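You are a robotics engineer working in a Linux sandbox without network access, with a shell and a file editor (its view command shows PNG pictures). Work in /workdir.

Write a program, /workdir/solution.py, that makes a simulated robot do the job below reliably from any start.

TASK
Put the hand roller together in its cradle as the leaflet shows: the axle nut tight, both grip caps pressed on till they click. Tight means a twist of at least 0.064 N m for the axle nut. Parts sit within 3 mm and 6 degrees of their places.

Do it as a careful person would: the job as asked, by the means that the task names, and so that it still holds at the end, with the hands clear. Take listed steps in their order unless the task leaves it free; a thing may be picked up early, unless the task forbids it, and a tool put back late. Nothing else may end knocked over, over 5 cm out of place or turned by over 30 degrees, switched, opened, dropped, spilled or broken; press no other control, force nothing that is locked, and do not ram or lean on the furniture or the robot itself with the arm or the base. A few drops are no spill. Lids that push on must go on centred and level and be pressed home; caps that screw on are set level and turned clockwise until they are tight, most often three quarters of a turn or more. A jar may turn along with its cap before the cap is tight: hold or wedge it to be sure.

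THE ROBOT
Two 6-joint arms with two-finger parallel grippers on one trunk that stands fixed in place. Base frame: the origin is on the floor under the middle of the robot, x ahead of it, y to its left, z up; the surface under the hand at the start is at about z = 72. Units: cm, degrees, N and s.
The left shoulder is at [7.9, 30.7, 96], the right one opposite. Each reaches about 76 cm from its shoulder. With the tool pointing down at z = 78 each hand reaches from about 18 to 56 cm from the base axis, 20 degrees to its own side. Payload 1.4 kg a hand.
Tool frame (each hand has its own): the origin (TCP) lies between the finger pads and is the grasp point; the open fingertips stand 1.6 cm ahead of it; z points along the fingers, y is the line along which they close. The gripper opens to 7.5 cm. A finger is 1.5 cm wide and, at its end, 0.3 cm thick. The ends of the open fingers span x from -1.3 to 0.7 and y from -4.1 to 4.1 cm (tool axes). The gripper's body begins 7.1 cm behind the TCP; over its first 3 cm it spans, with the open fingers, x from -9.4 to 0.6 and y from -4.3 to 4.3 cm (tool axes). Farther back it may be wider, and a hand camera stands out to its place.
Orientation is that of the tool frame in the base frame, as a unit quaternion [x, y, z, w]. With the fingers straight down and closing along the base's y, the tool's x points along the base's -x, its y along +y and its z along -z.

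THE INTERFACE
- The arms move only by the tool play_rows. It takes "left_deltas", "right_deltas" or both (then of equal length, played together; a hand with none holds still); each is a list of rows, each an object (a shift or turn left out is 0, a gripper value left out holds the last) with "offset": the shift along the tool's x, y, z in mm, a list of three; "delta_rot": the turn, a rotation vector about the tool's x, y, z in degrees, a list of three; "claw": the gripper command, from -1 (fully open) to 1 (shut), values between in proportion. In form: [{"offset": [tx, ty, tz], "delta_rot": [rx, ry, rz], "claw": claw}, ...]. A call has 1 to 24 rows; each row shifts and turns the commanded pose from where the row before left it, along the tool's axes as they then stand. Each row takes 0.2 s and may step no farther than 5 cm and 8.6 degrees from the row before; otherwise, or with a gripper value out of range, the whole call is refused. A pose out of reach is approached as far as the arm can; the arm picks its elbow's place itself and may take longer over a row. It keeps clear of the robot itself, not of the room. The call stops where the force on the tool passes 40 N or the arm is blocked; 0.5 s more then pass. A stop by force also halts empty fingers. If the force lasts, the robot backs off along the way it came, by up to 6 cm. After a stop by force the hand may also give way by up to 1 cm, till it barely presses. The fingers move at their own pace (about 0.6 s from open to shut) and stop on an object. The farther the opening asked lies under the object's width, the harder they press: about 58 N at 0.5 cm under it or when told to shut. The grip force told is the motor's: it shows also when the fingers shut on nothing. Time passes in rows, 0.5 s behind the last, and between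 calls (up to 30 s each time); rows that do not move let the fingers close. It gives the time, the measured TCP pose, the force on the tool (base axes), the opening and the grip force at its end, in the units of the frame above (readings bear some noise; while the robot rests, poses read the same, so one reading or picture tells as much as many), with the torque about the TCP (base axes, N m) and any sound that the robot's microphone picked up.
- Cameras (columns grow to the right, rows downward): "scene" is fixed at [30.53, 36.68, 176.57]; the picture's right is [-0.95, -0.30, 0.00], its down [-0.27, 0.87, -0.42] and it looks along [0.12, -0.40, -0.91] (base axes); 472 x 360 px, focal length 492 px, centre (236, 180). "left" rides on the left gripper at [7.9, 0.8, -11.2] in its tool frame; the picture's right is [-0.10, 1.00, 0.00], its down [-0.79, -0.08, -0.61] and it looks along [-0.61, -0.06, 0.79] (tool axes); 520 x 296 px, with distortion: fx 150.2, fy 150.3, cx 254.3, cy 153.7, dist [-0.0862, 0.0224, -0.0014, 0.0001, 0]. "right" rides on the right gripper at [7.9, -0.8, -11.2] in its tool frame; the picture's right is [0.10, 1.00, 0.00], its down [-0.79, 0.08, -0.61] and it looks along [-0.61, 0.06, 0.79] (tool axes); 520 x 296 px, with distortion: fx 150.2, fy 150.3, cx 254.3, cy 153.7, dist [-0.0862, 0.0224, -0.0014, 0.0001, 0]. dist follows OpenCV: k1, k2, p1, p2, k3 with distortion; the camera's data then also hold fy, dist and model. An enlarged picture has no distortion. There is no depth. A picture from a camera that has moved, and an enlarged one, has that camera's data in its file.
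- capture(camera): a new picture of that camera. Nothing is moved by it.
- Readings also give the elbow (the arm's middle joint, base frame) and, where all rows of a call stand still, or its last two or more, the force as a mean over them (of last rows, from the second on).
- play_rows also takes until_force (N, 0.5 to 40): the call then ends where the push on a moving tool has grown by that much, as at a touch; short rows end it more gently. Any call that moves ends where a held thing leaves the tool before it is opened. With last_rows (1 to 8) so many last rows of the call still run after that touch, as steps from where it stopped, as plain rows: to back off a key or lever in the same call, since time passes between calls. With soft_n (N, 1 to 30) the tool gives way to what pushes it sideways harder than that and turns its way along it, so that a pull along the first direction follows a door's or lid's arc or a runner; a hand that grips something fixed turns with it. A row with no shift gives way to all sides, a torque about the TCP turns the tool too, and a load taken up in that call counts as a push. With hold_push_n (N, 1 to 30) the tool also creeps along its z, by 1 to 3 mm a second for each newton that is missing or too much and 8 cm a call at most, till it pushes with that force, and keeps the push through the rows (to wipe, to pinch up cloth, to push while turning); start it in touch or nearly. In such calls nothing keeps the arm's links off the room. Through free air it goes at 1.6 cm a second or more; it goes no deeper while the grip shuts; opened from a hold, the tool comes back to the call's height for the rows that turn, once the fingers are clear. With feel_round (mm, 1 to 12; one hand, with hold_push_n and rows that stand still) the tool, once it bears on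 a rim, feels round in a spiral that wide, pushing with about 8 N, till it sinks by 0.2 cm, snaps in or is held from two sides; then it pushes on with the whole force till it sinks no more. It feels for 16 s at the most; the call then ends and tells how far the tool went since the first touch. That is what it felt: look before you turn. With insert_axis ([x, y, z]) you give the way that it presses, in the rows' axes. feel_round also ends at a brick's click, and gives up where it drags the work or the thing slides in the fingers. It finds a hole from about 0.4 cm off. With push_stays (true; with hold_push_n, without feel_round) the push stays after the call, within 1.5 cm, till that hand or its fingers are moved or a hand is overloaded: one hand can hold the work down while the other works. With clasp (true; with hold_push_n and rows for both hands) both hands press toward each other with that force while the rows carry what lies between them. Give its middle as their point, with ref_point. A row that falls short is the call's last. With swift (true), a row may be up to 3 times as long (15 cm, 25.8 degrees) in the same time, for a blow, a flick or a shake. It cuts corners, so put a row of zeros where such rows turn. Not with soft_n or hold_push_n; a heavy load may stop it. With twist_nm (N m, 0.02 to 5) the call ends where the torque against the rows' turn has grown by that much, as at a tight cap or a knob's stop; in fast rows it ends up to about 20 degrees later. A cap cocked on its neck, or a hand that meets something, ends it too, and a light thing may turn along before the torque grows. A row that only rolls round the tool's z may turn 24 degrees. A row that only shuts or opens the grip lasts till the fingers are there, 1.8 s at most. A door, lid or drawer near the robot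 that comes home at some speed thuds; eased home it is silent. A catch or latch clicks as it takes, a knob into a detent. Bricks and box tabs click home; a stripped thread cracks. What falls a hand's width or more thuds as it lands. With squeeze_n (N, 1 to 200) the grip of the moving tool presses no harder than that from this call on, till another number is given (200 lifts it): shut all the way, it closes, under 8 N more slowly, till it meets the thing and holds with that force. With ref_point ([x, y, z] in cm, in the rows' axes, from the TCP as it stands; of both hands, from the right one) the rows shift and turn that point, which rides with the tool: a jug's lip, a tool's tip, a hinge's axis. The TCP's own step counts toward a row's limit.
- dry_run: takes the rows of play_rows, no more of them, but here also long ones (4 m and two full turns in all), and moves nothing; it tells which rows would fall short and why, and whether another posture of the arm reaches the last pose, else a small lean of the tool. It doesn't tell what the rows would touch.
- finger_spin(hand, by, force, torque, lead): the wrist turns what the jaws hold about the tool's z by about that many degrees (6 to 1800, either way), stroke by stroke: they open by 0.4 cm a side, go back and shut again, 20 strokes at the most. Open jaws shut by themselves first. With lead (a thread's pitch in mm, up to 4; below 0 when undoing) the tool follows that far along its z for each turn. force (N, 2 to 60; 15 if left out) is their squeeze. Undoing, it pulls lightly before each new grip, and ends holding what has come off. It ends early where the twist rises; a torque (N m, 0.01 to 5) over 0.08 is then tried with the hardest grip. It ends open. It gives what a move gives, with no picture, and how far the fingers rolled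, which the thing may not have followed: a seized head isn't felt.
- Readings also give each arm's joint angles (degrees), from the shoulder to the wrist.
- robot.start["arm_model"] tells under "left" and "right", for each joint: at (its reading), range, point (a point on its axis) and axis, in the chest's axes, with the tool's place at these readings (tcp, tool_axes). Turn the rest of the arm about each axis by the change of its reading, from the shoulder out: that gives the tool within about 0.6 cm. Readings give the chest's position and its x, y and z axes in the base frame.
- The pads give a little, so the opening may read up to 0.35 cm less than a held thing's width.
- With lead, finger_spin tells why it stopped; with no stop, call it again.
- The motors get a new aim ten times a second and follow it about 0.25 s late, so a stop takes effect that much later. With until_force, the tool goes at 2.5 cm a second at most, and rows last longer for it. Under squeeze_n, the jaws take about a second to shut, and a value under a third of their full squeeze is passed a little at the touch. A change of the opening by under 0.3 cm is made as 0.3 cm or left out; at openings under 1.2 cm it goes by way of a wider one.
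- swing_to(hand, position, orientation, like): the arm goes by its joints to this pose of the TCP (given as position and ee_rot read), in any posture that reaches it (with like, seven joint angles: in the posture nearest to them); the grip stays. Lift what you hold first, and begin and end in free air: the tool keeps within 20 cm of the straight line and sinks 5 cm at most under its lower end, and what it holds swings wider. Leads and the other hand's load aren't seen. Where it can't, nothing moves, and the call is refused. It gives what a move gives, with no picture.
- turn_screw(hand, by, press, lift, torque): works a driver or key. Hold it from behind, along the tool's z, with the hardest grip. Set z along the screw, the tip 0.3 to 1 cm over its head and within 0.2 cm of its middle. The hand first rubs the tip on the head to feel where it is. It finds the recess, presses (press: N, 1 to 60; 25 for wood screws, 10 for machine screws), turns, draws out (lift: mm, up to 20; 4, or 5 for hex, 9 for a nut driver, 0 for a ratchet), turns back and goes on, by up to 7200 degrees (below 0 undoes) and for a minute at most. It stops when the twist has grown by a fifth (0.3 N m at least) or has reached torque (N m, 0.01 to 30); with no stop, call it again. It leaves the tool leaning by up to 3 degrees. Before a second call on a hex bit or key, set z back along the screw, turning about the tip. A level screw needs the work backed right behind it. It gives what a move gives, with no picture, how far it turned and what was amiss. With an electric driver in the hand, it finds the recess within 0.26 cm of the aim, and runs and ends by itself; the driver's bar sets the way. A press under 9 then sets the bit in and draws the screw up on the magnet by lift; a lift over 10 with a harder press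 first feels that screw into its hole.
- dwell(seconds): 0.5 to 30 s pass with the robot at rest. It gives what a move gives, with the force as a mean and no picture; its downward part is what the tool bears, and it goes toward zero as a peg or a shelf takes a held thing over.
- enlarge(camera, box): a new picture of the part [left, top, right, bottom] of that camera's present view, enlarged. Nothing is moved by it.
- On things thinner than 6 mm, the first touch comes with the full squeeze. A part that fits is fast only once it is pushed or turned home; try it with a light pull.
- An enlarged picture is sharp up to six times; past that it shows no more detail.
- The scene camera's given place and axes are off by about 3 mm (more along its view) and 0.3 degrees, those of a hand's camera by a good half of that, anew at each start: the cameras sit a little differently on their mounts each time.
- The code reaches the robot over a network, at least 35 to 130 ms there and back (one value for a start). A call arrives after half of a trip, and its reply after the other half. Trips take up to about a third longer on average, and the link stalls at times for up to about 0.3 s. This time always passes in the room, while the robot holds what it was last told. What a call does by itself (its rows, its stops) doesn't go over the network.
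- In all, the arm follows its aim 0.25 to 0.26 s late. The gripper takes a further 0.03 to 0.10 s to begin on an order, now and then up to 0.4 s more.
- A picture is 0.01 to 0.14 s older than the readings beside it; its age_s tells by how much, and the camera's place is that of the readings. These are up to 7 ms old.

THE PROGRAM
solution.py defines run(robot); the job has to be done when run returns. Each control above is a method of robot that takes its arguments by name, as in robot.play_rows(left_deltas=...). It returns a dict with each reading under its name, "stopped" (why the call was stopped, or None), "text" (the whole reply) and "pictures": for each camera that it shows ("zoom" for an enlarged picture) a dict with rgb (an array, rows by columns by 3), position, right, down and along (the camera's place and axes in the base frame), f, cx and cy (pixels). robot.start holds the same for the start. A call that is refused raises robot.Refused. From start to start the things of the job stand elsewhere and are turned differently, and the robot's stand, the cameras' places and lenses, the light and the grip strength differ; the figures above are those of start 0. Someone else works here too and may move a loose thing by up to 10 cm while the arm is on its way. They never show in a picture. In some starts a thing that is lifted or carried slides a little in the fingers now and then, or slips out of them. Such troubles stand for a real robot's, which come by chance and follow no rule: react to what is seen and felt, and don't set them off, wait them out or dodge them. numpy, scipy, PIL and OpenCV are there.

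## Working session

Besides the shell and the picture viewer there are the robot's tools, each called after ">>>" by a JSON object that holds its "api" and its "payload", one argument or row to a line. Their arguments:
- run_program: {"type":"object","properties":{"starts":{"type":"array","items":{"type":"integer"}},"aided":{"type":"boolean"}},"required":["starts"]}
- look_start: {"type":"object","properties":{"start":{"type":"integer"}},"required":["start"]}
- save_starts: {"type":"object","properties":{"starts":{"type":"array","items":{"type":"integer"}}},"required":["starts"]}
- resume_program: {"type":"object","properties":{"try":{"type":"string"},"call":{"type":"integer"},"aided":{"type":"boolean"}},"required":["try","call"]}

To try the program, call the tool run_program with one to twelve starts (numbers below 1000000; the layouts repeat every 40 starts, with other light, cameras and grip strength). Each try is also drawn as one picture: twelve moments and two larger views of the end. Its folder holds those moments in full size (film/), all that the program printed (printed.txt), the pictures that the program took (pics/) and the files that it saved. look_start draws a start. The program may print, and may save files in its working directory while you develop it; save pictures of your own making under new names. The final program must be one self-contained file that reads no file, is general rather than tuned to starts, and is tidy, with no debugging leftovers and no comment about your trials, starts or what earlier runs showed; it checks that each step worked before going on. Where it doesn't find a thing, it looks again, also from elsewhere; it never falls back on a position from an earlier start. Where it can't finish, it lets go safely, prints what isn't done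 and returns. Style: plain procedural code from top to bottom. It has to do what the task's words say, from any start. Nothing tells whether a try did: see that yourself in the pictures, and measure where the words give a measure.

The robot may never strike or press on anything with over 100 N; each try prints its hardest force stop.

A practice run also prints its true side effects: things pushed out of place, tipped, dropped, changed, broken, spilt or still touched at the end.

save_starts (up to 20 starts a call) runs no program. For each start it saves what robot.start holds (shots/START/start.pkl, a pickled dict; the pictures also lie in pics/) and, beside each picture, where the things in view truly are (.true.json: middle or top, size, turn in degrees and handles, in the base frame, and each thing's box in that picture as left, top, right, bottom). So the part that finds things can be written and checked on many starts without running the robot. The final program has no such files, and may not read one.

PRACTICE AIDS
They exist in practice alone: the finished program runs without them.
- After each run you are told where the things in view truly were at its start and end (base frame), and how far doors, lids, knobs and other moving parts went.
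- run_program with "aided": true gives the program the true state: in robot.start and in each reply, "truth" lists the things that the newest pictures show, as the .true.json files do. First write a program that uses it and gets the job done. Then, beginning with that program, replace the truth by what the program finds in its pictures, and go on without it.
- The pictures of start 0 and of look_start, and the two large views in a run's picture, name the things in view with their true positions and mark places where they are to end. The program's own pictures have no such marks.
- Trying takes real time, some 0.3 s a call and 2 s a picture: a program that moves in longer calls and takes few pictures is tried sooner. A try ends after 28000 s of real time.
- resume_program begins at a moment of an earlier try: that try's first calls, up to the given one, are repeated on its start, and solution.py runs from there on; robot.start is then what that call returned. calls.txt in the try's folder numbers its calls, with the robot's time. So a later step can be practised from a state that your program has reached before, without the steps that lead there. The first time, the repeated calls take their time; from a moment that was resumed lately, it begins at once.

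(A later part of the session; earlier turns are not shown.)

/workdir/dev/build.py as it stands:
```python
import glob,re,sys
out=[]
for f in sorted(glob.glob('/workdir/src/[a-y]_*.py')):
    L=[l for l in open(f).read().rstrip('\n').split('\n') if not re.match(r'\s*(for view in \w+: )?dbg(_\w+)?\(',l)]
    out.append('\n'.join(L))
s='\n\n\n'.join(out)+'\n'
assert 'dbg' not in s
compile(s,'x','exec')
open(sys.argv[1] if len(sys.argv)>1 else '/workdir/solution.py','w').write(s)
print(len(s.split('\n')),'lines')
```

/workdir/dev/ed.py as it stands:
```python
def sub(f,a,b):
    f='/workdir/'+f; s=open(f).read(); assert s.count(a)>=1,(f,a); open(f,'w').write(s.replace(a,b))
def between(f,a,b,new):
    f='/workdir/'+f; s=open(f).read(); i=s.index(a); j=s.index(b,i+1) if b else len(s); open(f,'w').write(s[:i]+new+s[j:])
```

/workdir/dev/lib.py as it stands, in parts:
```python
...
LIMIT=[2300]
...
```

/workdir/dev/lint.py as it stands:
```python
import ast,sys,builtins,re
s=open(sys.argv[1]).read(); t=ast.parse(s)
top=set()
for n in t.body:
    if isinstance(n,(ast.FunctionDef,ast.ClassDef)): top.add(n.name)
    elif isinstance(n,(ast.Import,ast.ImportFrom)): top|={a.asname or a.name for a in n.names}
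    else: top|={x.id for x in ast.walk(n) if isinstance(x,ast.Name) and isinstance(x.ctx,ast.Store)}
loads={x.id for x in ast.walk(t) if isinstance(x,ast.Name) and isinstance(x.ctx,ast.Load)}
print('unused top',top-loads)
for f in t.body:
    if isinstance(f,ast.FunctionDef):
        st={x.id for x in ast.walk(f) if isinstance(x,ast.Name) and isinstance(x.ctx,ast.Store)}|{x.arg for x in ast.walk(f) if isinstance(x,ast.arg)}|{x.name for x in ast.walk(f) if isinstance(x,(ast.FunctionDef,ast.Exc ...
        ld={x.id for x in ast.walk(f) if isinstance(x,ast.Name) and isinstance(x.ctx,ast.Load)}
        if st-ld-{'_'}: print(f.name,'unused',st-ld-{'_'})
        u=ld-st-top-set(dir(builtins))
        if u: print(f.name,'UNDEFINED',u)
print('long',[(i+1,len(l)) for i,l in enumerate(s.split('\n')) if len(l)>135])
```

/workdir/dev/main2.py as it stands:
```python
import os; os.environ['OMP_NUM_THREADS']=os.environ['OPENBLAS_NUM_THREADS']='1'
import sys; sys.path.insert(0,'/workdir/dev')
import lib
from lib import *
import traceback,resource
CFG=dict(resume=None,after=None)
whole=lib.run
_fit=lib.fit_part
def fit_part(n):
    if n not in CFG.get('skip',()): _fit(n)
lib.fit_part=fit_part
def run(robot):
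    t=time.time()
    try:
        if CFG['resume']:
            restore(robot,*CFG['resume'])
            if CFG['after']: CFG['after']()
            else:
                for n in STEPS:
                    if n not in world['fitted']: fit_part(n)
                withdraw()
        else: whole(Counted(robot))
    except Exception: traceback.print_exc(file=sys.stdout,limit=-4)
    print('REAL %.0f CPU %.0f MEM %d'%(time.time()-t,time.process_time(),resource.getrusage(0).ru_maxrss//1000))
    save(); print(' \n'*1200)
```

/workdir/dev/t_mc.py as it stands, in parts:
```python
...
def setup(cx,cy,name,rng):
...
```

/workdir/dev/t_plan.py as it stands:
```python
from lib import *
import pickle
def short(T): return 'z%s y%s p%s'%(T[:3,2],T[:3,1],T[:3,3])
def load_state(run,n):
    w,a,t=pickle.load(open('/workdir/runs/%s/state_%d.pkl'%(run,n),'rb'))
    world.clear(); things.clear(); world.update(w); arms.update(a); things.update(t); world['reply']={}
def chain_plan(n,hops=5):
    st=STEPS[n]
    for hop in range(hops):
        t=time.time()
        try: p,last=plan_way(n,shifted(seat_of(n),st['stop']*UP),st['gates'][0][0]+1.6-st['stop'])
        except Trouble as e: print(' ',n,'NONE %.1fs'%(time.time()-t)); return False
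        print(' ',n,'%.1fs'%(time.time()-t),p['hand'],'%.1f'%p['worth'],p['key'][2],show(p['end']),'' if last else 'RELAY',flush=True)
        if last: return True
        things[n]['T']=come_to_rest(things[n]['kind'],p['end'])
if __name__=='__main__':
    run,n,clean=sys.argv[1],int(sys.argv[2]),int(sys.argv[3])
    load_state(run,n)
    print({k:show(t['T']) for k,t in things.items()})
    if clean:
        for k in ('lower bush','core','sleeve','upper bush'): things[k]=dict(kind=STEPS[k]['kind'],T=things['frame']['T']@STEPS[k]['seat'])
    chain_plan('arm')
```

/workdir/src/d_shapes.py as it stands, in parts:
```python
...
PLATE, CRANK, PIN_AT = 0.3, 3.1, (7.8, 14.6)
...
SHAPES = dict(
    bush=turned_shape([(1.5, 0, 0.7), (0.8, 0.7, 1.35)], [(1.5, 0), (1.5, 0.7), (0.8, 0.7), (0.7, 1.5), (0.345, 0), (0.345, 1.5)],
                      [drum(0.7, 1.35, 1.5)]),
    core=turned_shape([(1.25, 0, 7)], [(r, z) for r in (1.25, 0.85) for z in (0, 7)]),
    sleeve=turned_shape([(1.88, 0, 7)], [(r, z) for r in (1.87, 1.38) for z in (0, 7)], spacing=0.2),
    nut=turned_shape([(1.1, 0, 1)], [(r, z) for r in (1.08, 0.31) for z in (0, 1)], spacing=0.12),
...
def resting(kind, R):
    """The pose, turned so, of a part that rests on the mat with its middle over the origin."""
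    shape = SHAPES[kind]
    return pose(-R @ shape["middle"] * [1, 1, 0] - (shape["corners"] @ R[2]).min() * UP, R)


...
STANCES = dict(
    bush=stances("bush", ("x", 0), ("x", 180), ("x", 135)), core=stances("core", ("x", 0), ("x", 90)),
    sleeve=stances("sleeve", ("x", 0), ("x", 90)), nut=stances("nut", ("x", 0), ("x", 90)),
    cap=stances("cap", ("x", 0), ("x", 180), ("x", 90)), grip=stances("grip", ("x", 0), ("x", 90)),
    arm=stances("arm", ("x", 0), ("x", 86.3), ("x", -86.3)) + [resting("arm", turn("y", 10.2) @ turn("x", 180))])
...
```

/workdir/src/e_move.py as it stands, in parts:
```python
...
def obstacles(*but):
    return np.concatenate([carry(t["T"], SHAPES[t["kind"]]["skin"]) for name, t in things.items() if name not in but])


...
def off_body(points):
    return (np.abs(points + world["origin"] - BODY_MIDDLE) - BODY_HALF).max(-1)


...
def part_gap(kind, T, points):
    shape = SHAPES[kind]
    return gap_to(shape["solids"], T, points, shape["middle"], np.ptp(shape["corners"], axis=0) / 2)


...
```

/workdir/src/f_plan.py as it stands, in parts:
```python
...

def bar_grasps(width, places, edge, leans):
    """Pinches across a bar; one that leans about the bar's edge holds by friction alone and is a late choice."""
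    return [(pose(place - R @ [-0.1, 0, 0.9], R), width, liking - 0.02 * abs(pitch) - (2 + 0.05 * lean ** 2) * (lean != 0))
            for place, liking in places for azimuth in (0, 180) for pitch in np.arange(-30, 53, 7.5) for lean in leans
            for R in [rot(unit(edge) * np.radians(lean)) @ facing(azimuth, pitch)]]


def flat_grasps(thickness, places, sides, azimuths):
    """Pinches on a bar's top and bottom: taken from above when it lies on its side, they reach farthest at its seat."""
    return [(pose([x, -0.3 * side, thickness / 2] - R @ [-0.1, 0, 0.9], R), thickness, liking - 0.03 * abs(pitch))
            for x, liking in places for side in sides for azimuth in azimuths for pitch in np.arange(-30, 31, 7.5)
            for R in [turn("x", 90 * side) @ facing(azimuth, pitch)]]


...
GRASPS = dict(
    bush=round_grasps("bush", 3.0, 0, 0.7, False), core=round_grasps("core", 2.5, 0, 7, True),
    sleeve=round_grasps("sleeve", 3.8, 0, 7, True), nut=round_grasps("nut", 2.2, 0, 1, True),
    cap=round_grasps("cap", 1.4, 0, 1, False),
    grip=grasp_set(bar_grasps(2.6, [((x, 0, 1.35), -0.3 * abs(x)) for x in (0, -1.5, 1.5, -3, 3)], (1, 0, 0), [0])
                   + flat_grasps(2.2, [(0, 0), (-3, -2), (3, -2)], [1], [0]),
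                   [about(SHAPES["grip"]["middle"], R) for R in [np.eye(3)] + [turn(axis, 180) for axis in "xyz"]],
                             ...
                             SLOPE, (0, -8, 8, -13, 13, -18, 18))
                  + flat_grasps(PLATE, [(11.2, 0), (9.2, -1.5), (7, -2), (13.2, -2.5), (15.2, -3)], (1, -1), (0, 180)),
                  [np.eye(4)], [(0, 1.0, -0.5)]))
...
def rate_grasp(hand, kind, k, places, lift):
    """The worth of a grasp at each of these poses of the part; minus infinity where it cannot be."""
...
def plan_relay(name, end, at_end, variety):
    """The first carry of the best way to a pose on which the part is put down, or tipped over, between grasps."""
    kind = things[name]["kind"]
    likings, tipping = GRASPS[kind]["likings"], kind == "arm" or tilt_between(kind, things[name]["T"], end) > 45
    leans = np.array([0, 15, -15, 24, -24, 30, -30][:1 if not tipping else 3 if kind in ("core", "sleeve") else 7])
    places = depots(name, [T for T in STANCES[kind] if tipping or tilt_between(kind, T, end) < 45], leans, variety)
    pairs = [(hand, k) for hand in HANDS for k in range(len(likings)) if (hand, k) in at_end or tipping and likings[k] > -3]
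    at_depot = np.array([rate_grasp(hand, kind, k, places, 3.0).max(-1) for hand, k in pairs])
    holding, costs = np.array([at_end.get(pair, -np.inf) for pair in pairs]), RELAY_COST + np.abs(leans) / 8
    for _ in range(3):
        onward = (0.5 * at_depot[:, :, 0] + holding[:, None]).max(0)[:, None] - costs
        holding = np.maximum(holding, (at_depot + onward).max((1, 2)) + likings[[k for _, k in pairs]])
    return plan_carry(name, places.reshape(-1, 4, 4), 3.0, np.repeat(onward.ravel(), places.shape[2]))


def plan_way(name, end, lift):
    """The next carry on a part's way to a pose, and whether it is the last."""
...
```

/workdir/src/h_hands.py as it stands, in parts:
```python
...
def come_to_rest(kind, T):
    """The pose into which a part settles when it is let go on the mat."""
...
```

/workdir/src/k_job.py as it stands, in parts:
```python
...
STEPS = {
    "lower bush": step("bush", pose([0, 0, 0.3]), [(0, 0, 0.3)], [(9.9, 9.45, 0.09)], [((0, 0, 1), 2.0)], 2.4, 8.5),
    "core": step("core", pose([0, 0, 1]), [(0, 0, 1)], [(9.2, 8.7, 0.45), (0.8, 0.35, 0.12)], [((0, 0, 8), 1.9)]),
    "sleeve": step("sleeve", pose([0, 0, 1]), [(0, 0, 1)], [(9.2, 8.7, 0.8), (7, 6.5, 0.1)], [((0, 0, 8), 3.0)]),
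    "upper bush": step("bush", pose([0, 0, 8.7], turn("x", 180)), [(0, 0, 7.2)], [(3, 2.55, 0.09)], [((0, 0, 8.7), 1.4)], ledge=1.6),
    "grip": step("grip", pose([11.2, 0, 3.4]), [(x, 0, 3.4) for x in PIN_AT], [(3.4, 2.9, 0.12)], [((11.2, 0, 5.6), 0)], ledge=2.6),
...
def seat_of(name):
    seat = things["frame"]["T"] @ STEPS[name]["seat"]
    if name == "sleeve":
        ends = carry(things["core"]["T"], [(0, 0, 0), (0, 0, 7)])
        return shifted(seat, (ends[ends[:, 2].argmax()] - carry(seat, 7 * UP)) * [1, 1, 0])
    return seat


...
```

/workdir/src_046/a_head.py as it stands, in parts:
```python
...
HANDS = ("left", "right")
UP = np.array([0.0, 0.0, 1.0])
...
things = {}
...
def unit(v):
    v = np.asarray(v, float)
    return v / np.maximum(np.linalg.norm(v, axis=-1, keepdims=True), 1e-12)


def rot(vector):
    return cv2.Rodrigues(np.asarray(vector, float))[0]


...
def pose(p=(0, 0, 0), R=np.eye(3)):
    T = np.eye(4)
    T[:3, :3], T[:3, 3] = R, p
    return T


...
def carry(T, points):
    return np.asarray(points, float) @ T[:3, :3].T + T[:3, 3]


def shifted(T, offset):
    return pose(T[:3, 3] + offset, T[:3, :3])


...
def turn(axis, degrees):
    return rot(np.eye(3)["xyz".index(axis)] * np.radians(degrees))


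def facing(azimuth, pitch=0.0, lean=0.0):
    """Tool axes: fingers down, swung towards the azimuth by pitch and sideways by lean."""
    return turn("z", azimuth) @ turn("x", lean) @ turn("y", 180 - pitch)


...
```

```bash
cd /workdir; cat src/e_move.py; sed -n 1,60p dev/lib.py
```

```text
# ---------------------------------------------------------------- keeping clear of things

BODY_MIDDLE, BODY_HALF = np.array([0.0, 0.0, 82.2]), np.array([16.9, 43.7, 4.6])
LEAFLET = np.array([-1.0, 0.0, 0.35, 18.5])
ABOVE_LOOSE_THINGS = 8.5


def obstacles(*but):
    return np.concatenate([carry(t["T"], SHAPES[t["kind"]]["skin"]) for name, t in things.items() if name not in but])


def above_ground(points):
    return np.minimum(points[:, 2] - TABLE, np.maximum(points[:, 2], (np.abs(points[:, :2]) - MAT_HALF).max(1))).min()


def off_body(points):
    return (np.abs(points + world["origin"] - BODY_MIDDLE) - BODY_HALF).max(-1)


def free_space(points):
    """How far a set of points stays from the table, the mat, the robot's body and the leaflet."""
    return min(above_ground(points), off_body(points).min(), (points @ LEAFLET[:3]).min() + LEAFLET[3])


def gap_to(solids, T, points, middle, half):
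    local = carry(inverse(T), points)
    local = local[(np.abs(local - middle) < half + 3).all(1)]
    return distance_to(solids, local).min() if len(local) else 3.0


def part_gap(kind, T, points):
    shape = SHAPES[kind]
    return gap_to(shape["solids"], T, points, shape["middle"], np.ptp(shape["corners"], axis=0) / 2)


def hand_gap(T, width, points):
    return min(free_space(carry(T, hand_points(width))),
               gap_to(hand_solids(width), T, points, [0, 0, -9.5], np.array([10, 6, 11.5])))


def body_points(hand):
    """The hand and its load, in the tool's frame."""
    arm = arms[hand]
    load = [carry(arm["hold"], SHAPES[things[arm["held"]]["kind"]]["corners"])] if arm["held"] else []
    return np.concatenate([hand_points(arm["width"])] + load)


def clearance(hand, T, points):
    arm = arms[hand]
    gap = min(hand_gap(T, arm["width"], points), free_space(carry(T, body_points(hand))))
    return min(gap, part_gap(things[arm["held"]]["kind"], T @ arm["hold"], points)) if arm["held"] else gap


# ---------------------------------------------------------------- ways through free air

def raised(hand, T, height):
    """The nearest pose in reach at which hand and load are above a height."""
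    rise = max(height - carry(T, body_points(hand))[:, 2].min(), 0)
    return within_limits(hand, joints_for(hand, shifted(T, rise * UP))[0])


def detours(hand, start, goal):
    if np.linalg.norm((goal - start)[:2, 3]) < 9:
        yield []
    for height in ABOVE_LOOSE_THINGS + np.array([0.5, 2.5, 4.5, 7, 10, 14]):
        ends = [raised(hand, T, height) for T in (start, goal)]
        yield ends
        yield [ends[0], raised(hand, within_limits(hand, np.mean([joints_for(hand, T)[0] for T in ends], 0)), height + 2), ends[1]]
    yield []
    for _ in range(150):
        ends = [shifted(T, world["dice"].uniform([-4, -5, 0], [8, 5, 14])) for T in (start, goal)]
        yield [within_limits(hand, joints_for(hand, T)[0] + world["dice"].normal(0, 0.1, 6)) for T in ends]


def route(hand, goal):
    """A way to a pose that keeps clear of everything known, as readings."""
    points, start, goal = obstacles(arms[hand]["held"]), arms[hand]["read"], read_of(hand, goal)
    ends = [(T, clearance(hand, true_of(hand, T), points) - 0.25) for T in (start, goal)]

    def is_clear(T):
        margin = min([1.5] + [gap + 0.15 * np.linalg.norm((T - end)[:3, 3]) for end, gap in ends])
        return clearance(hand, true_of(hand, T), points) > margin

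    for via in detours(hand, start, goal):
        stops, path = [start, *via, goal], []
        for A, B in zip(stops, stops[1:]):
            leg = sweep(hand, A, B)
            if not all(map(is_clear, leg)):
                break
            path += leg + leg[-1:]
        else:
            return path
    raise Trouble("no free way for the %s hand" % hand)


def travel(hand, goal):
    for other in HANDS:
        if other != hand:
            park(other)
    arms[hand]["parked"] = False
    follow(hand, route(hand, goal))


def approach(hand, goal, width):
    """Travels to a pose and sets the fingers' opening: beforehand, if setting it there could touch something."""
    points = obstacles()
    if hand_gap(goal, (width, arms[hand]["width"]), points) < min(hand_gap(goal, width, points), 1.5) - 0.05:
        open_to(hand, width)
        travel(hand, goal)
    else:
        travel(hand, goal)
        open_to(hand, width)


def follow(hand, path):
    """Runs through readings, slowly where the arm is stretched out and would be set swaying."""
    rows = []
    for A, B in zip([arms[hand]["read"]] + path, path):
        slowness = np.interp(np.degrees(joints_for(hand, B)[0][2]), [40, 65], [3, 1])
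        rows += line(A, B, 2.7 / slowness, 7.6 / slowness)
    reply = play(hand, rows)
    if reply["stopped"] or np.linalg.norm((arms[hand]["read"] - path[-1])[:3, 3]) > 3:
        raise Trouble("the %s hand did not get there (%s)" % (hand, reply["stopped"]))


def park(hand):
    if not arms[hand]["parked"]:
        side = 1 if hand == "left" else -1
        follow(hand, route(hand, pose(np.array([29, 41 * side, 97]) - world["origin"], facing(15 * side))))
        arms[hand]["parked"] = True


# ---------------------------------------------------------------- short, exact moves

def glide(hand, goal):
    """Straight to a pose; eases off and gives up where the aim has run far ahead of the hand sideways."""
    arm, aim = arms[hand], read_of(hand, goal)
    ahead = arm["ahead"]
    if not play(hand, line(arm["read"], aim, 0.8, 4))["stopped"]:
        arm["ahead"] = ahead + (aim - arm["read"])[:3, 3] * [1, 1, 0]
    dbg_ahead(hand)
    if np.linalg.norm(arm["ahead"]) > 2.2:
        play(hand, line(arm["read"], shifted(arm["read"], -arm["ahead"]), 0.8))
        raise Trouble("the %s hand is held back by something" % hand)


def misses(hand, goal, points):
    """How far points of the tool lie from their places, sideways and in height."""
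    miss = carry(goal, points) - carry(tool(hand), points)
    return np.linalg.norm(miss[:, :2], axis=1).max(), np.abs(miss[:, 2]).max()


def nudge(hand, goal, points, gain=0.6, down=0.0):
    """Takes back most of what the soft joints left of the way to a pose, and sinks a little."""
    now = tool(hand)
    pivot = carry(now, points).mean(0)
    glide(hand, shifted(twisted(now, gain * twist_between(now, goal, pivot), pivot), -down * UP))


def settle(hand, goal, points=np.zeros((1, 3)), sideways=0.06, height=0.1, tries=14):
    for _ in range(tries):
        if np.all(np.array(misses(hand, goal, points)) < (sideways, height)):
            return True
        nudge(hand, goal, points)
    return False


def rise(hand, by):
    goal = shifted(tool(hand), by * UP)
    if room_left(hand, read_of(hand, goal)) < 0:
        goal = true_of(hand, within_limits(hand, joints_for(hand, read_of(hand, goal))[0]))
    for _ in range(3):
        glide(hand, goal)
        if goal[2, 3] - tool(hand)[2, 3] < 0.5:
            break


def open_to(hand, width):
    play(hand, [arms[hand]["read"]] * 3, claw=1 - 2 * min(width, 7.5) / 7.5, squeeze_n=200)


def shut(hand, squeeze):
    play(hand, [arms[hand]["read"]] * 6, claw=1, squeeze_n=squeeze)
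import glob, os, pickle, sys, time
for _f in sorted(glob.glob('/workdir/src/[a-y]_*.py')):
    exec(compile(open(_f).read(), _f, 'exec'), globals())
cv2.setNumThreads(1)
np.set_printoptions(precision=2,suppress=True,linewidth=170)
from sheet import sheet
LOG=[]
KEEP=('rgb','T','f','centre','hand','tool','width','fixed')
def keep(v,**tags):
    if '/runs/' in os.getcwd():
        e={k:v[k] for k in KEEP if k in v}|tags; e['jpg']=cv2.imencode('.jpg',e.pop('rgb'),[1,97,cv2.IMWRITE_JPEG_SAMPLING_FACTOR,cv2.IMWRITE_JPEG_SAMPLING_FACTOR_444])[1]
        with open('log.pkl','ab') as f: pickle.dump(e,f)
    return v
def save():
    with open('log.pkl','ab') as f: pickle.dump(dict(tag='end',looks=LOOKS,origin=world['origin']),f)
def revive(v):
    return make_view(dict(rgb=v['rgb'],f=v['f'],cx=v['centre'][0]+.5,cy=v['centre'][1]+.5),v['T'])|v
def load(run,tags=None,names=None):
    f=open(f'/workdir/runs/{run}/log.pkl','rb'); L=[]
    while f.peek(1):
        e=pickle.load(f); L+=e if isinstance(e,list) else [e]
    L=[v for v in L if (not tags or v['tag'] in tags) and (not names or v.get('name') in names)]
    for v in L:
        if 'jpg' in v: v['rgb']=cv2.imdecode(v.pop('jpg'),1)
    return [revive(v) if 'rgb' in v else v for v in L]
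def dbg_checkpoint(name): checkpoint(name)
def rectify(v,o,a,b,ra,rb,res):
    """picture on the plane o + s a + t b; s to the right, t upward"""
    s=np.arange(ra[0],ra[1],res);t=np.arange(rb[1],rb[0],-res)
    P=np.array(o,float)+s[None,:,None]*np.array(a,float)+t[:,None,None]*np.array(b,float)
    im=cv2.remap(v['rgb'],project(v,P).astype(np.float32),None,cv2.INTER_CUBIC)
    for k in np.arange(np.ceil(ra[0]*2),ra[1]*2)/2:
        x=int(round((k-ra[0])/res)); cv2.line(im,(x,im.shape[0]-8),(x,im.shape[0]),(255,255,0),1)
        if k%1==0: cv2.putText(im,'%g'%k,(x-5,im.shape[0]-11),0,0.38,(255,255,0))
    for k in np.arange(np.ceil(rb[0]*2),rb[1]*2)/2:
        y=int(round((rb[1]-k)/res)); cv2.line(im,(0,y),(8,y),(255,255,0),1)
        if k%1==0: cv2.putText(im,'%g'%k,(10,y+4),0,0.38,(255,255,0))
    return im
def dbg(*a): print('%5.0f'%world['reply'].get('time',0),*[('%.2f'%x if isinstance(x,(float,np.floating)) else np.array(x) if isinstance(x,tuple) else x) for x in a],flush=True)
def dbg_keep(v,tag,name=None,T=None):
    keep(v,tag=tag,name=name,fit=T,things={k:dict(t) for k,t in things.items()},time=world['reply'].get('time',0),held=arms[v['hand']]['held'])
def goto(hand,T):
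    c=read_of(hand,T); assert room_left(hand,c)>0,(T,joints_for(hand,c))
    r=play(hand,sweep(hand,arms[hand]['read'],c)+[c])
    if r['stopped']: print('STOP',r['stopped'])
TRUTH={}
LIMIT=[2300]
class Abort(Exception): pass
def dbg_reply(reply):
    world["reply"] = {**world.get("reply", {}), **reply}
    if reply.get('time',0)>LIMIT[0]: raise Abort()
    odd=[l for l in (reply.get('text') or '').split('\n') if l.strip() and not l.startswith(('time:','left_','right_','chest'))]
    odd=[l for l in odd if 'picture' not in l and 'zoom' not in l and 'joints allow' not in l and 'of its own' not in l and 'stops so far' not in l]
    if odd: dbg('NOTE',getattr(world.get('robot'),'n',0),' | '.join(odd)[:300])
    for t in reply.get('truth') or []:
        k=(t['name'],tuple(t['centre']),t['yaw']//5,t.get('tilt',0)//3)
        if k not in TRUTH and t['name'] not in('project board',) and 'leaflet' not in t['name']:
            TRUTH[k]=1; dbg('      T',t['name'],np.array(t['centre'])-world['origin'],t['yaw'],t.get('tilt',0))
LOOKS=[]
def dbg_look(view,fit): world["last_look"]=view; LOOKS.append(np.r_[world['reply'].get('time',0),twist_between(view["T"], fit[0], view["tool"][:3, 3])*[10,10,10,57,57,57]])
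```

```bash
cd /workdir/dev; (timeout 400 python3 t_mc.py drop 6 "arm,grip,core" ) 2>&1 | tail -30
```

```text
arm hops [1] none 5 worst worth [np.float64(-7.6)] t 15.7
     57.5 8 3 [ -3.9 -11.7] -100 -1 -99 15.1
     47.5 3 3 [-3.5 -9.5] 94 -1 -99 14.0
     52.5 -7 3 [11.3 -6.5] 113 -1 -99 13.9
     52.5 13 3 [ 10.2 -10.3] -141 -1 -99 15.7
     52.5 13 1 [ 9.3 11. ] 141 -1 -99 14.5
grip hops [5] none 1 worst worth [np.float64(-22.3), np.float64(-4.7), np.float64(-2.7)] t 18.7
     52.5 13 1 [ 10.2 -10.3] -141 -1 -99 18.7
core hops [6] none 0 worst worth [np.float64(-4.2), np.float64(-3.2), np.float64(-0.9)] t 0.6
```

```bash
cd /workdir; cat src/d_shapes.py | sed -n 1,150p
```

```text
# ---------------------------------------------------------------- shapes
# A shape has convex solids (their planes), edges (points and tangents), round
# posts (x, y, radius, bottom, top) and a skin of points for keeping clear of it.

def planes_of(points):
    return np.unique(np.round(ConvexHull(np.array(points, float)).equations, 5), axis=0)


def ring(radius, z, x=0.0, y=0.0, first=0, last=360, n=24):
    angles = np.radians(np.linspace(first, last, n + 1))
    return np.c_[x + radius * np.cos(angles), y + radius * np.sin(angles), np.full(n + 1, z)]


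def brick(x, y, z):
    return np.array([(a, b, c) for a in x for b in y for c in z], float)


def drum(radius, bottom, top, x=0.0, y=0.0):
    return np.r_[ring(radius, bottom, x, y), ring(radius, top, x, y)]


def along_lines(lines, spacing):
    points, tangents = [], []
    for corners in lines:
        corners = np.array(corners, float)
        run = np.r_[0, np.cumsum(np.linalg.norm(np.diff(corners, axis=0), axis=1))]
        n = int(np.ceil(run[-1] / spacing)) + 4
        at = [np.stack([np.interp((np.arange(n) + 0.5) * run[-1] / n + d, run, c) for c in corners.T], 1) for d in (-0.03, 0, 0.03)]
        points.append(at[1])
        tangents.append(unit(at[2] - at[0]))
    return np.concatenate(points), np.concatenate(tangents)


def skin_of(corners, spacing=0.45):
    hull, points = ConvexHull(corners), []
    for a, b, c in corners[hull.simplices]:
        n = int(np.ceil(2 * max(np.linalg.norm(b - a), np.linalg.norm(c - a), np.linalg.norm(c - b)) / spacing))
        i, j = np.triu_indices(n + 1)
        points.append(a + np.outer(i / n, b - a) + np.outer(1 - j / n, c - a))
    points = np.concatenate(points)
    return points[np.unique(np.round(points / spacing), axis=0, return_index=True)[1]]


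def make_shape(solids, lines, posts=(), spacing=0.16):
    solids = [np.array(s, float) for s in solids] + [drum(r, z0, z1, x, y) for x, y, r, z0, z1 in posts]
    corners = np.concatenate(solids)
    return dict(solids=[planes_of(s) for s in solids], edges=along_lines(lines, spacing), posts=posts, corners=corners, pieces=solids,
                skin=np.concatenate([skin_of(s) for s in solids]), middle=(corners.min(0) + corners.max(0)) / 2, round=False)


def turned_shape(sections, rims, solids=(), spacing=0.16):
    return dict(make_shape(solids, [ring(r, z, n=72) for r, z in rims], [(0, 0, *s) for s in sections], spacing), round=True)


def grip_shape():
    def outline(z):
        arcs = [ring(0.7, z, x, y, a, a + 90, 6) for x, y, a in ((4.5, 0.6, 0), (-4.5, 0.6, 90), (-4.5, -0.6, 180), (4.5, -0.6, 270))]
        return np.concatenate(arcs + [arcs[0][:1]])
    holes = [ring(0.3, z, x) for x in (-3.4, 3.4) for z in (0, 2.2)]
    return make_shape([np.r_[outline(0), outline(2.2)]], [outline(0), outline(2.2)] + holes, spacing=0.25)


def strip_shape(head, handle, holes=(), posts=(), tips=()):
    """A cranked steel strip along x with its head at x = 0; head and handle are the heights of its underside."""
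    lines, solids = [ring(r, z, x) for x, r, z in tips], []
    for dz in (0, PLATE):
        side = np.array([(0.63, 0.9, head + dz), (2.9, 0.9, head + dz), (5.0, 0.9, handle + dz), (15.6, 0.9, handle + dz)])
        lines += [side, side * [1, -1, 1], ring(1.1, head + dz, 0, 0, 55, 305), ring(0.9, handle + dz, 15.6, 0, -90, 90)]
        lines += [[p, p * [1, -1, 1]] for p in side[1:3]]
        lines += [ring(r, (handle if x else head) + dz, x) for x, r in holes]
    solids += [drum(1.1, head, head + PLATE), brick((0, 2.9), (-0.9, 0.9), (head, head + PLATE)),
               np.r_[brick([2.9], (-0.9, 0.9), (head, head + PLATE)), brick([5.0], (-0.9, 0.9), (handle, handle + PLATE))],
               np.r_[brick([5.0], (-0.9, 0.9), (handle, handle + PLATE)), drum(0.9, handle, handle + PLATE, 15.6)]]
    return make_shape(solids, lines, posts, spacing=0.25)


def fixtures_shape():
    """The cradle and the three rests that stand on the mat."""
    blocks = [((3.85, 7.15), (-10.25, -0.4), (0, 3.45)), ((4.0, 7.0), (-11.3, -10.55), (0, 3.7)),
              ((3.55, 7.45), (4.7, 7.95), (0, 0.27)), ((-10.3, -7.7), (5.3, 6.1), (0, 4.0)),
              ((-10.3, -7.7), (0.0, 0.8), (0, 0.8)), ((-10.3, -7.7), (-8.4, -7.6), (0, 0.8))]
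    return make_shape([brick(*b) for b in blocks], [brick(x, y, z[1:])[[0, 1, 3, 2, 0]] for x, y, z in blocks])


PLATE, CRANK, PIN_AT = 0.3, 3.1, (7.8, 14.6)
AXLE_TOP, PIN_TOP = 10.2, 6.8
SHAPES = dict(
    bush=turned_shape([(1.5, 0, 0.7), (0.8, 0.7, 1.35)], [(1.5, 0), (1.5, 0.7), (0.8, 0.7), (0.7, 1.5), (0.345, 0), (0.345, 1.5)],
                      [drum(0.7, 1.35, 1.5)]),
    core=turned_shape([(1.25, 0, 7)], [(r, z) for r in (1.25, 0.85) for z in (0, 7)]),
    sleeve=turned_shape([(1.88, 0, 7)], [(r, z) for r in (1.87, 1.38) for z in (0, 7)], spacing=0.2),
    nut=turned_shape([(1.1, 0, 1)], [(r, z) for r in (1.08, 0.31) for z in (0, 1)], spacing=0.12),
    cap=turned_shape([(0.7, 0, 1.0)], [(0.7, 0), (0.7, 1.0), (0.25, 0)], [drum(0.4, 1.0, 1.2)], spacing=0.1),
    grip=grip_shape(),
    arm=strip_shape(CRANK, 0, holes=[(0, 0.35)] + [(x, 0.3) for x in PIN_AT]),
    frame=strip_shape(0, CRANK, tips=[(0, 0.2, AXLE_TOP)] + [(x, 0.13, PIN_TOP) for x in PIN_AT],
                      posts=[(0, 0, 0.3, *z) for z in ((PLATE, 8.8), (8.8, AXLE_TOP - 0.15))]
                      + [(x, 0, 0.25, *z) for x in PIN_AT for z in ((3.4, 5.9), (5.9, PIN_TOP - 0.3))]),
    fixtures=fixtures_shape())


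def resting(kind, R):
    """The pose, turned so, of a part that rests on the mat with its middle over the origin."""
    shape = SHAPES[kind]
    return pose(-R @ shape["middle"] * [1, 1, 0] - (shape["corners"] @ R[2]).min() * UP, R)


def stances(kind, *turns):
    return [resting(kind, turn(axis, degrees)) for axis, degrees in turns]


STANCES = dict(
    bush=stances("bush", ("x", 0), ("x", 180), ("x", 135)), core=stances("core", ("x", 0), ("x", 90)),
    sleeve=stances("sleeve", ("x", 0), ("x", 90)), nut=stances("nut", ("x", 0), ("x", 90)),
    cap=stances("cap", ("x", 0), ("x", 180), ("x", 90)), grip=stances("grip", ("x", 0), ("x", 90)),
    arm=stances("arm", ("x", 0), ("x", 86.3), ("x", -86.3)) + [resting("arm", turn("y", 10.2) @ turn("x", 180))])

FINGER = [np.r_[brick((-0.65, 0.55), (0, 0.17), [1.6]), brick([0.55], (0, 0.72), [-1.2]), brick([-3.85], (0, 0.5), [-1.2])],
          np.r_[brick([0.55], (0, 0.72), [-1.2]), brick([-3.85], (0, 0.5), [-1.2]), brick([-9.4], (0, 1.2), [-4.4]),
                brick((-9.4, 0.55), (0, 2.35), (-5.3, -7.1))]]
PALM = [brick((-9.4, 0.6), (-5, 5), (-10, -6.3)), brick((-7.6, -1.2), (-3.2, 3.2), (-21, -10)),
        brick((-1.2, 7), (-1.4, 1.4), (-13.5, -11.3)), brick((6, 10.5), (-2.8, 2.8), (-14.5, -9.6))]
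FINGER_PLANES, PALM_PLANES = [planes_of(s) for s in FINGER], [planes_of(s) for s in PALM]
PALM_POINTS = np.concatenate(PALM + [skin_of(s, 3.5) for s in PALM])
SHAPES["hand"] = make_shape([np.r_[s + [0, 0.4, 0], s * [1, -1, 1] - [0, 0.4, 0]] for s in FINGER]
                            + [brick((-12, 13), (-7.5, 7.5), (-35, -6.3))], [FINGER[0]])


def hand_points(width):
    finger = np.concatenate(FINGER) + [0, np.max(width) / 2, 0]
    return np.concatenate([finger, finger * [1, -1, 1], PALM_POINTS])


def hand_solids(width):
    """The hand at an opening, or all that its fingers sweep between two openings."""
    finger = [p - np.outer(np.outer(p[:, 1], width).max(1), [0, 0, 0, 0.5]) for p in FINGER_PLANES]
    return finger + [p * [1, -1, 1, 1] for p in finger] + PALM_PLANES


def distance_to(solids, points):
    """Roughly how far points lie outside the solids."""
    return np.min([(points @ p[:, :3].T + p[:, 3]).max(-1) for p in solids], 0)


def hidden_by(solids, T, points, eye, grow):
    """Which points the solids, standing at T and grown a little, hide from the eye."""
    points, eye = carry(inverse(T), points), carry(inverse(T), eye)
    hidden = np.zeros(len(points), bool)
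    for planes in solids:
        a = points @ planes[:, :3].T + planes[:, 3] - grow
```

```bash
cd /workdir/dev; cat > t_flip.py <<'E'
from t_mc import *
import sys
def dbg1(a):
    seed,name,s=a; rng=np.random.default_rng(seed)
    cx,cy=rng.choice([37.5,42.5,47.5,52.5,52.5,57.5]),rng.choice([-7,-2,3,8,13]); setup(cx,cy,name,rng); kind=STEPS[name]['kind']; P=obstacles()
    while True:
        T=pose([*rng.uniform([-14,-16],[2,16]),0],turn('z',rng.uniform(0,360)))@STANCES[kind][s]
        if part_gap(kind,T,P)>1.5 and off_body(carry(T,SHAPES[kind]['corners'])).min()>1: break
    things[name]=dict(kind=kind,T=T); t=time.time(); st=STEPS[name]; out=[]
    for hop in range(5):
        try: p,last=plan_way(name,shifted(seat_of(name),st['stop']*UP),st['gates'][0][0]+1.6-st['stop'])
        except Trouble as e: out.append('FAIL'); break
        out.append((p['hand'][0],round(float(p['worth']),1),(p['start']@p['grasp'])[2,2].round(2).item(),(p['end']@p['grasp'])[2,2].round(2).item(),p['end'][2,2].round(2).item()))
        if last: break
        things[name]['T']=come_to_rest(kind,p['end'])
    return name,s,cx.item(),cy.item(),out,round(time.time()-t)
if __name__=='__main__':
    jobs=[(seed,n.split(':')[0],int(n.split(':')[1])) for n in sys.argv[2].split(',') for seed in range(int(sys.argv[1]))]
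    for r in mp.Pool(2).imap(dbg1,jobs): print(*r,flush=True)
E
timeout 500 python3 t_flip.py 2 "upper bush:0,upper bush:2,lower bush:1,lower bush:2,near cap:1,near cap:2,nut:1"
```

```text
upper bush 0 57.5 8 ['FAIL'] 59
upper bush 0 47.5 3 ['FAIL'] 64
upper bush 2 57.5 8 [('l', -4.1, -0.99, -0.79, -1.0)] 1
upper bush 2 47.5 3 [('l', -1.6, -0.88, -0.71, -1.0)] 1
lower bush 1 57.5 8 ['FAIL'] 65
lower bush 1 47.5 3 ['FAIL'] 72
lower bush 2 57.5 8 ['FAIL'] 67
lower bush 2 47.5 3 ['FAIL'] 76
near cap 1 57.5 8 [('l', -16.2, -0.92, -0.73, -0.41), ('r', -9.8, -0.97, -0.71, 0.87), ('l', -1.5, -0.71, -0.71, 1.0)] 81
near cap 1 47.5 3 [('l', -16.0, -0.92, -0.73, -0.41), ('r', -9.6, -0.97, -0.71, 0.87), ('r', -1.3, -0.87, -0.87, 1.0)] 88
near cap 2 57.5 8 [('l', -14.9, -0.97, -0.97, 0.0), ('l', -9.8, -0.97, -0.71, 0.87), ('l', -1.5, -0.71, -0.71, 1.0)] 67
near cap 2 47.5 3 [('r', -14.1, -0.97, -0.97, 0.0), ('r', -9.6, -0.97, -0.71, 0.87), ('r', -1.3, -0.87, -0.87, 1.0)] 71
nut 1 57.5 8 [('l', -3.8, -0.87, -0.5, 1.0)] 1
nut 1 47.5 3 [('l', -3.2, -0.98, -0.13, -1.0)] 2
```

```bash
cd /workdir; cp -r src /tmp/src_try_base; cat > /tmp/e1.py <<'E'
import sys; sys.path.insert(0,'/workdir/dev')
from ed import *
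sub('src/f_plan.py','''def bar_grasps(width, places, edge, leans):''','''def bar_grasps(width, places, edge, leans, roll=0):''')
sub('src/f_plan.py','''for R in [rot(unit(edge) * np.radians(lean)) @ facing(azimuth, pitch)]]''','''for R in [rot(unit(edge) * np.radians(lean)) @ turn("x", roll) @ facing(azimuth, pitch)]]''')
sub('src/f_plan.py','''                  + flat_grasps(PLATE, [(11.2, 0),''','''                  + bar_grasps(1.8, [((6, 0, 0.45), 0)], (1, 0, 0), (0, -13, 13, -20, 20), 180)
                  + flat_grasps(PLATE, [(11.2, 0),''')
sub('src/f_plan.py','''leans = np.array([0, 15, -15, 24, -24, 30, -30][:1 if not tipping else 3 if kind in ("core", "sleeve") else 7])''','''leans = np.array([0, 15, -15, 24, -24, 30, -30, 40, -40][:dict(core=3, sleeve=3, bush=9).get(kind, 7) if tipping else 1])''')
E
python3 /tmp/e1.py; cd dev; timeout 560 python3 t_flip.py 2 "arm:3,arm:1,arm:0,lower bush:2,upper bush:0"
```

```text
arm 3 57.5 8 [('l', -7.3, -0.98, -0.35, -0.35), ('r', -1.3, -1.0, -0.0, 1.0)] 6
arm 3 47.5 3 [('l', -7.7, -1.0, -0.34, -0.35), ('l', -4.8, -0.99, -0.99, 0.06), ('l', -1.5, -0.99, -0.0, 1.0)] 10
arm 1 57.5 8 [('l', -13.3, -1.0, -0.41, -0.9), ('r', -7.3, -0.98, -0.35, -0.35), ('r', -1.3, -1.0, -0.0, 1.0)] 25
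arm 1 47.5 3 [('l', -14.0, -0.96, -0.43, -0.9), ('r', -7.5, -0.98, -0.35, -0.35), ('l', -1.5, -0.99, -0.0, 1.0)] 20
arm 0 57.5 8 [('l', -8.2, -0.92, -0.43, 0.46), ('r', -1.4, -1.0, -0.0, 1.0)] 8
arm 0 47.5 3 [('l', -1.2, -0.79, -0.79, 1.0)] 1
lower bush 2 57.5 8 ['FAIL'] 83
lower bush 2 47.5 3 ['FAIL'] 85
upper bush 0 57.5 8 ['FAIL'] 72
upper bush 0 47.5 3 ['FAIL'] 79
```

```bash
cd /workdir; sed -i 's/30, -30, 40, -40\]/30, -30, 50, -50]/' src/f_plan.py; cd dev; timeout 250 python3 t_flip.py 2 "lower bush:2"; cp ../src/f_plan.py /tmp/f_new.py; cp /tmp/src_try_base/f_plan.py ../src/f_plan.py;  timeout 250 python3 t_flip.py 4 "arm:1,arm:2"; cp /tmp/f_new.py ../src/f_plan.py
```

```text
lower bush 2 57.5 8 ['FAIL'] 82
lower bush 2 47.5 3 ['FAIL'] 88
arm 1 57.5 8 ['FAIL'] 21
arm 1 47.5 3 ['FAIL'] 15
arm 1 57.5 -2 ['FAIL'] 19
arm 1 52.5 -7 ['FAIL'] 16
arm 2 57.5 8 [('l', -1.5, -0.99, -0.0, 1.0)] 1
arm 2 47.5 3 [('l', -5.0, -0.96, -0.96, 0.06), ('l', -2.0, -0.99, -0.0, 1.0)] 6
arm 2 57.5 -2 [('r', -1.8, -1.0, -0.0, 1.0)] 1
arm 2 52.5 -7 [('r', -5.2, -1.0, -1.0, 0.06), ('l', -2.0, -0.92, -0.0, 1.0)] 4
```

```bash
cd /workdir; cat > /tmp/e2.py <<'E'
import sys; sys.path.insert(0,'/workdir/dev')
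from ed import *
sub('src/f_plan.py','''    return [(pose([x, -0.3 * side, thickness / 2] - R @ [-0.1, 0, 0.9], R), thickness, liking - 0.03 * abs(pitch))
            for x, liking in places''','''    return [(pose([x, -0.3 * side, z + thickness / 2] - R @ [-0.1, 0, 0.9], R), thickness, liking - 0.03 * abs(pitch))
            for x, z, liking in places''')
sub('src/f_plan.py','''[(0, 0), (-3, -2), (3, -2)]''','''[(0, 0, 0), (-3, 0, -2), (3, 0, -2)]''')
sub('src/f_plan.py','''flat_grasps(PLATE, [(11.2, 0), (9.2, -1.5), (7, -2), (13.2, -2.5), (15.2, -3)], (1, -1), (0, 180)),''','''flat_grasps(PLATE, [(11.2, 0, 0), (9.2, 0, -1.5), (7, 0, -2), (13.2, 0, -2.5), (15.2, 0, -3), (1.7, CRANK, -1.5)],
                                (1, -1), (0, 180)),''')
E
python3 /tmp/e2.py; cd dev; timeout 400 python3 t_flip.py 4 "arm:1,arm:3"; cat > /tmp/t.py <<'E'
import sys; sys.path.insert(0,'/workdir/dev')
from t_mc import *
setup(47.5,3,'lower bush',np.random.default_rng(0))
def ks(R):
    P=np.array([pose([-6,0,0],turn('z',y))@resting('bush',R) for y in range(0,360,30)])[:,None]@GRASPS['bush']['turns']
    return [k*7.5-180 for k in range(48) if np.isfinite(max(rate_grasp(h,'bush',k,P.reshape(-1,4,4),3.0).max() for h in HANDS))]
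for a in (0,30,50,85,90,105,135,165,180): print(a,ks(turn('x',a)))
E
python3 /tmp/t.py
```

```text
arm 1 57.5 8 [('l', -13.3, -1.0, -0.41, -0.9), ('r', -7.3, -0.98, -0.35, -0.35), ('r', -1.3, -1.0, -0.0, 1.0)] 30
arm 1 47.5 3 [('l', -7.6, -1.0, -0.26, 0.97), ('l', -1.2, -0.79, -0.79, 1.0)] 6
arm 1 57.5 -2 [('r', -14.0, -1.0, -0.26, 0.97), ('l', -7.6, -1.0, -0.46, 0.46), ('l', -1.3, -1.0, -0.0, 1.0)] 33
arm 1 52.5 -7 [('r', -12.8, -0.96, -0.39, 0.91), ('r', -4.6, -0.61, -0.61, 1.0)] 18
arm 3 57.5 8 [('l', -7.3, -0.98, -0.35, -0.35), ('r', -1.3, -1.0, -0.0, 1.0)] 6
arm 3 47.5 3 [('l', -7.7, -1.0, -0.34, -0.35), ('l', -4.1, -0.92, -0.0, 1.0)] 8
arm 3 57.5 -2 [('r', -7.5, -0.98, -0.35, -0.35), ('r', -1.5, -0.99, -0.0, 1.0)] 6
arm 3 52.5 -7 [('r', -8.0, -0.98, -0.35, -0.35), ('l', -2.0, -0.92, -0.0, 1.0)] 5
0 [-30.0, -22.5, -15.0, -7.5, 0.0, 7.5, 15.0, 22.5, 30.0, 37.5, 45.0]
30 [-60.0, -52.5, -45.0, -37.5, -30.0, -22.5, -15.0, -7.5, 0.0, 7.5, 15.0, 22.5, 30.0, 37.5, 45.0, 52.5, 60.0, 67.5, 75.0]
50 [-82.5, -75.0, -67.5, -60.0, -52.5, -45.0, -37.5, -30.0, -22.5, -15.0, -7.5, 0.0, 15.0, 22.5, 30.0, 37.5, 45.0, 52.5, 60.0, 67.5, 75.0, 82.5, 90.0, 97.5]
85 [-120.0, -112.5, -105.0, -97.5, -90.0, -82.5, -75.0, -67.5, -60.0, -52.5, -45.0, -37.5, 52.5, 60.0, 67.5, 75.0, 82.5, 90.0, 97.5, 105.0, 112.5, 120.0, 127.5, 135.0]
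90 [-127.5, -120.0, -112.5, -105.0, -97.5, -90.0, -82.5, -75.0, -67.5, -60.0, -52.5, -45.0, 52.5, 60.0, 67.5, 75.0, 82.5, 90.0, 97.5, 105.0, 112.5, 120.0, 127.5, 135.0]
105 [-142.5, -135.0, -127.5, -120.0, -112.5, -105.0, -97.5, -90.0, -82.5, -75.0, -67.5, -60.0, 67.5, 75.0, 82.5, 90.0, 97.5, 105.0, 112.5, 120.0, 127.5, 135.0, 142.5, 150.0]
135 [-180.0, -172.5, -165.0, -157.5, -150.0, -142.5, -135.0, -127.5, -120.0, -112.5, -105.0, -97.5, -90.0, 105.0, 112.5, 120.0, 127.5, 135.0, 142.5, 150.0, 157.5, 165.0, 172.5]
165 [-180.0, -172.5, -165.0, -157.5, -150.0, -142.5, -135.0, -127.5, -120.0, 127.5, 135.0, 142.5, 150.0, 157.5, 165.0, 172.5]
180 [-180.0, -172.5, -165.0, -157.5, -150.0, -142.5, -135.0, 142.5, 150.0, 157.5, 165.0, 172.5]
```

```bash
cd /workdir; cat > /tmp/e3.py <<'E'
import sys; sys.path.insert(0,'/workdir/dev')
from ed import *
sub('src/f_plan.py','''leans = np.array([0, 15, -15, 24, -24, 30, -30, 50, -50][:dict(core=3, sleeve=3, bush=9).get(kind, 7) if tipping else 1])''','''leans = np.array([0, 15, -15, 24, -24, 30, -30][:1 if not tipping else 3 if kind in ("core", "sleeve") else 7])''')
E
python3 /tmp/e3.py; cd dev; cat > t_rests.py <<'E'
from t_mc import *
def one(a):
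    cx,cy=a; name='arm'; rng=np.random.default_rng(1); setup(cx,cy,name,rng); kind='arm'
    things[name]=dict(kind=kind,T=pose([-9,6,0.8],turn('z',-90))); t=time.time(); st=STEPS[name]; out=[]
    for hop in range(5):
        try: p,last=plan_way(name,shifted(seat_of(name),st['stop']*UP),st['gates'][0][0]+1.6-st['stop'])
        except Trouble as e: out.append('FAIL'); break
        out.append((p['hand'][0],round(float(p['worth']),1),p['grasp'][:3,3].round(1).tolist(),(p['end']@p['grasp'])[2,2].round(2).item(),p['end'][2,2].round(2).item()))
        if last: break
        things[name]['T']=come_to_rest(kind,p['end'])
    return cx,cy,out,round(time.time()-t)
if __name__=='__main__':
    for r in mp.Pool(2).imap(one,[(52.5,3),(52.5,8),(52.5,13),(47.5,8),(47.5,13),(47.5,-7),(42.5,-2),(37.5,3),(37.5,-2),(37.5,8),(57.5,3),(57.5,-2),(57.5,-7),(57.5,13),(52.5,-7),(37.5,13),(37.5,-7)]): print(*r,flush=True)
E
timeout 400 python3 t_rests.py
```

```text
52.5 3 [('l', -5.1, [3.0, 0.0, 2.4], -0.61, 1.0)] 2
52.5 8 [('l', -4.9, [3.0, 0.0, 2.4], -0.61, 1.0)] 2
52.5 13 [('l', -4.5, [3.5, 0.0, 1.9], -0.71, 1.0)] 2
47.5 8 [('l', -0.8, [3.7, 0.0, 2.0], -0.87, 1.0)] 1
47.5 13 [('l', -0.6, [3.9, 0.0, 2.1], -0.97, 1.0)] 1
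47.5 -7 [('r', -0.8, [4.8, -0.0, 2.0], -0.79, 1.0)] 1
42.5 -2 [('l', -0.6, [3.8, 0.0, 2.1], -0.92, 1.0)] 1
37.5 3 [('l', -0.3, [4.1, 0.0, 2.2], -1.0, 1.0)] 1
37.5 -2 [('l', -0.4, [4.0, 0.0, 2.2], -0.99, 1.0)] 1
37.5 8 [('l', -0.3, [4.1, 0.0, 2.2], -1.0, 1.0)] 1
57.5 3 [('r', -8.4, [4.3, -0.0, 2.7], -0.4, 0.46), ('r', -1.5, [11.3, -1.2, 0.2], -0.0, 1.0)] 8
57.5 -2 [('r', -8.3, [4.2, -0.0, 2.7], -0.43, 0.46), ('l', -1.3, [11.3, -1.2, 0.2], -0.0, 1.0)] 9
57.5 -7 [('r', -7.9, [4.1, -0.0, 2.8], -0.45, 0.46), ('l', -1.3, [11.3, -1.2, 0.2], -0.0, 1.0)] 9
57.5 13 [('l', -7.8, [3.7, 0.0, 2.8], -0.46, 0.46), ('l', -1.5, [11.2, -1.2, 0.2], -0.0, 1.0)] 11
52.5 -7 [('r', -3.4, [4.6, -0.0, 2.4], -0.61, 1.0)] 1
37.5 13 [('l', -0.3, [4.1, 0.0, 2.2], -1.0, 1.0)] 1
37.5 -7 [('l', -0.6, [3.8, 0.0, 2.1], -0.92, 1.0)] 1
```

```bash
cd /workdir; python3 dev/build.py; python3 dev/lint.py solution.py; cp solution.py /tmp/built_048.py; rm -rf src_048; cp -r src src_048; cat > solution.py <<'E'
import sys; sys.path.insert(0,'/workdir/dev')
from main2 import *
LIMIT[0]=3600
E
```

```text
2120 lines
unused top set()
long []
```

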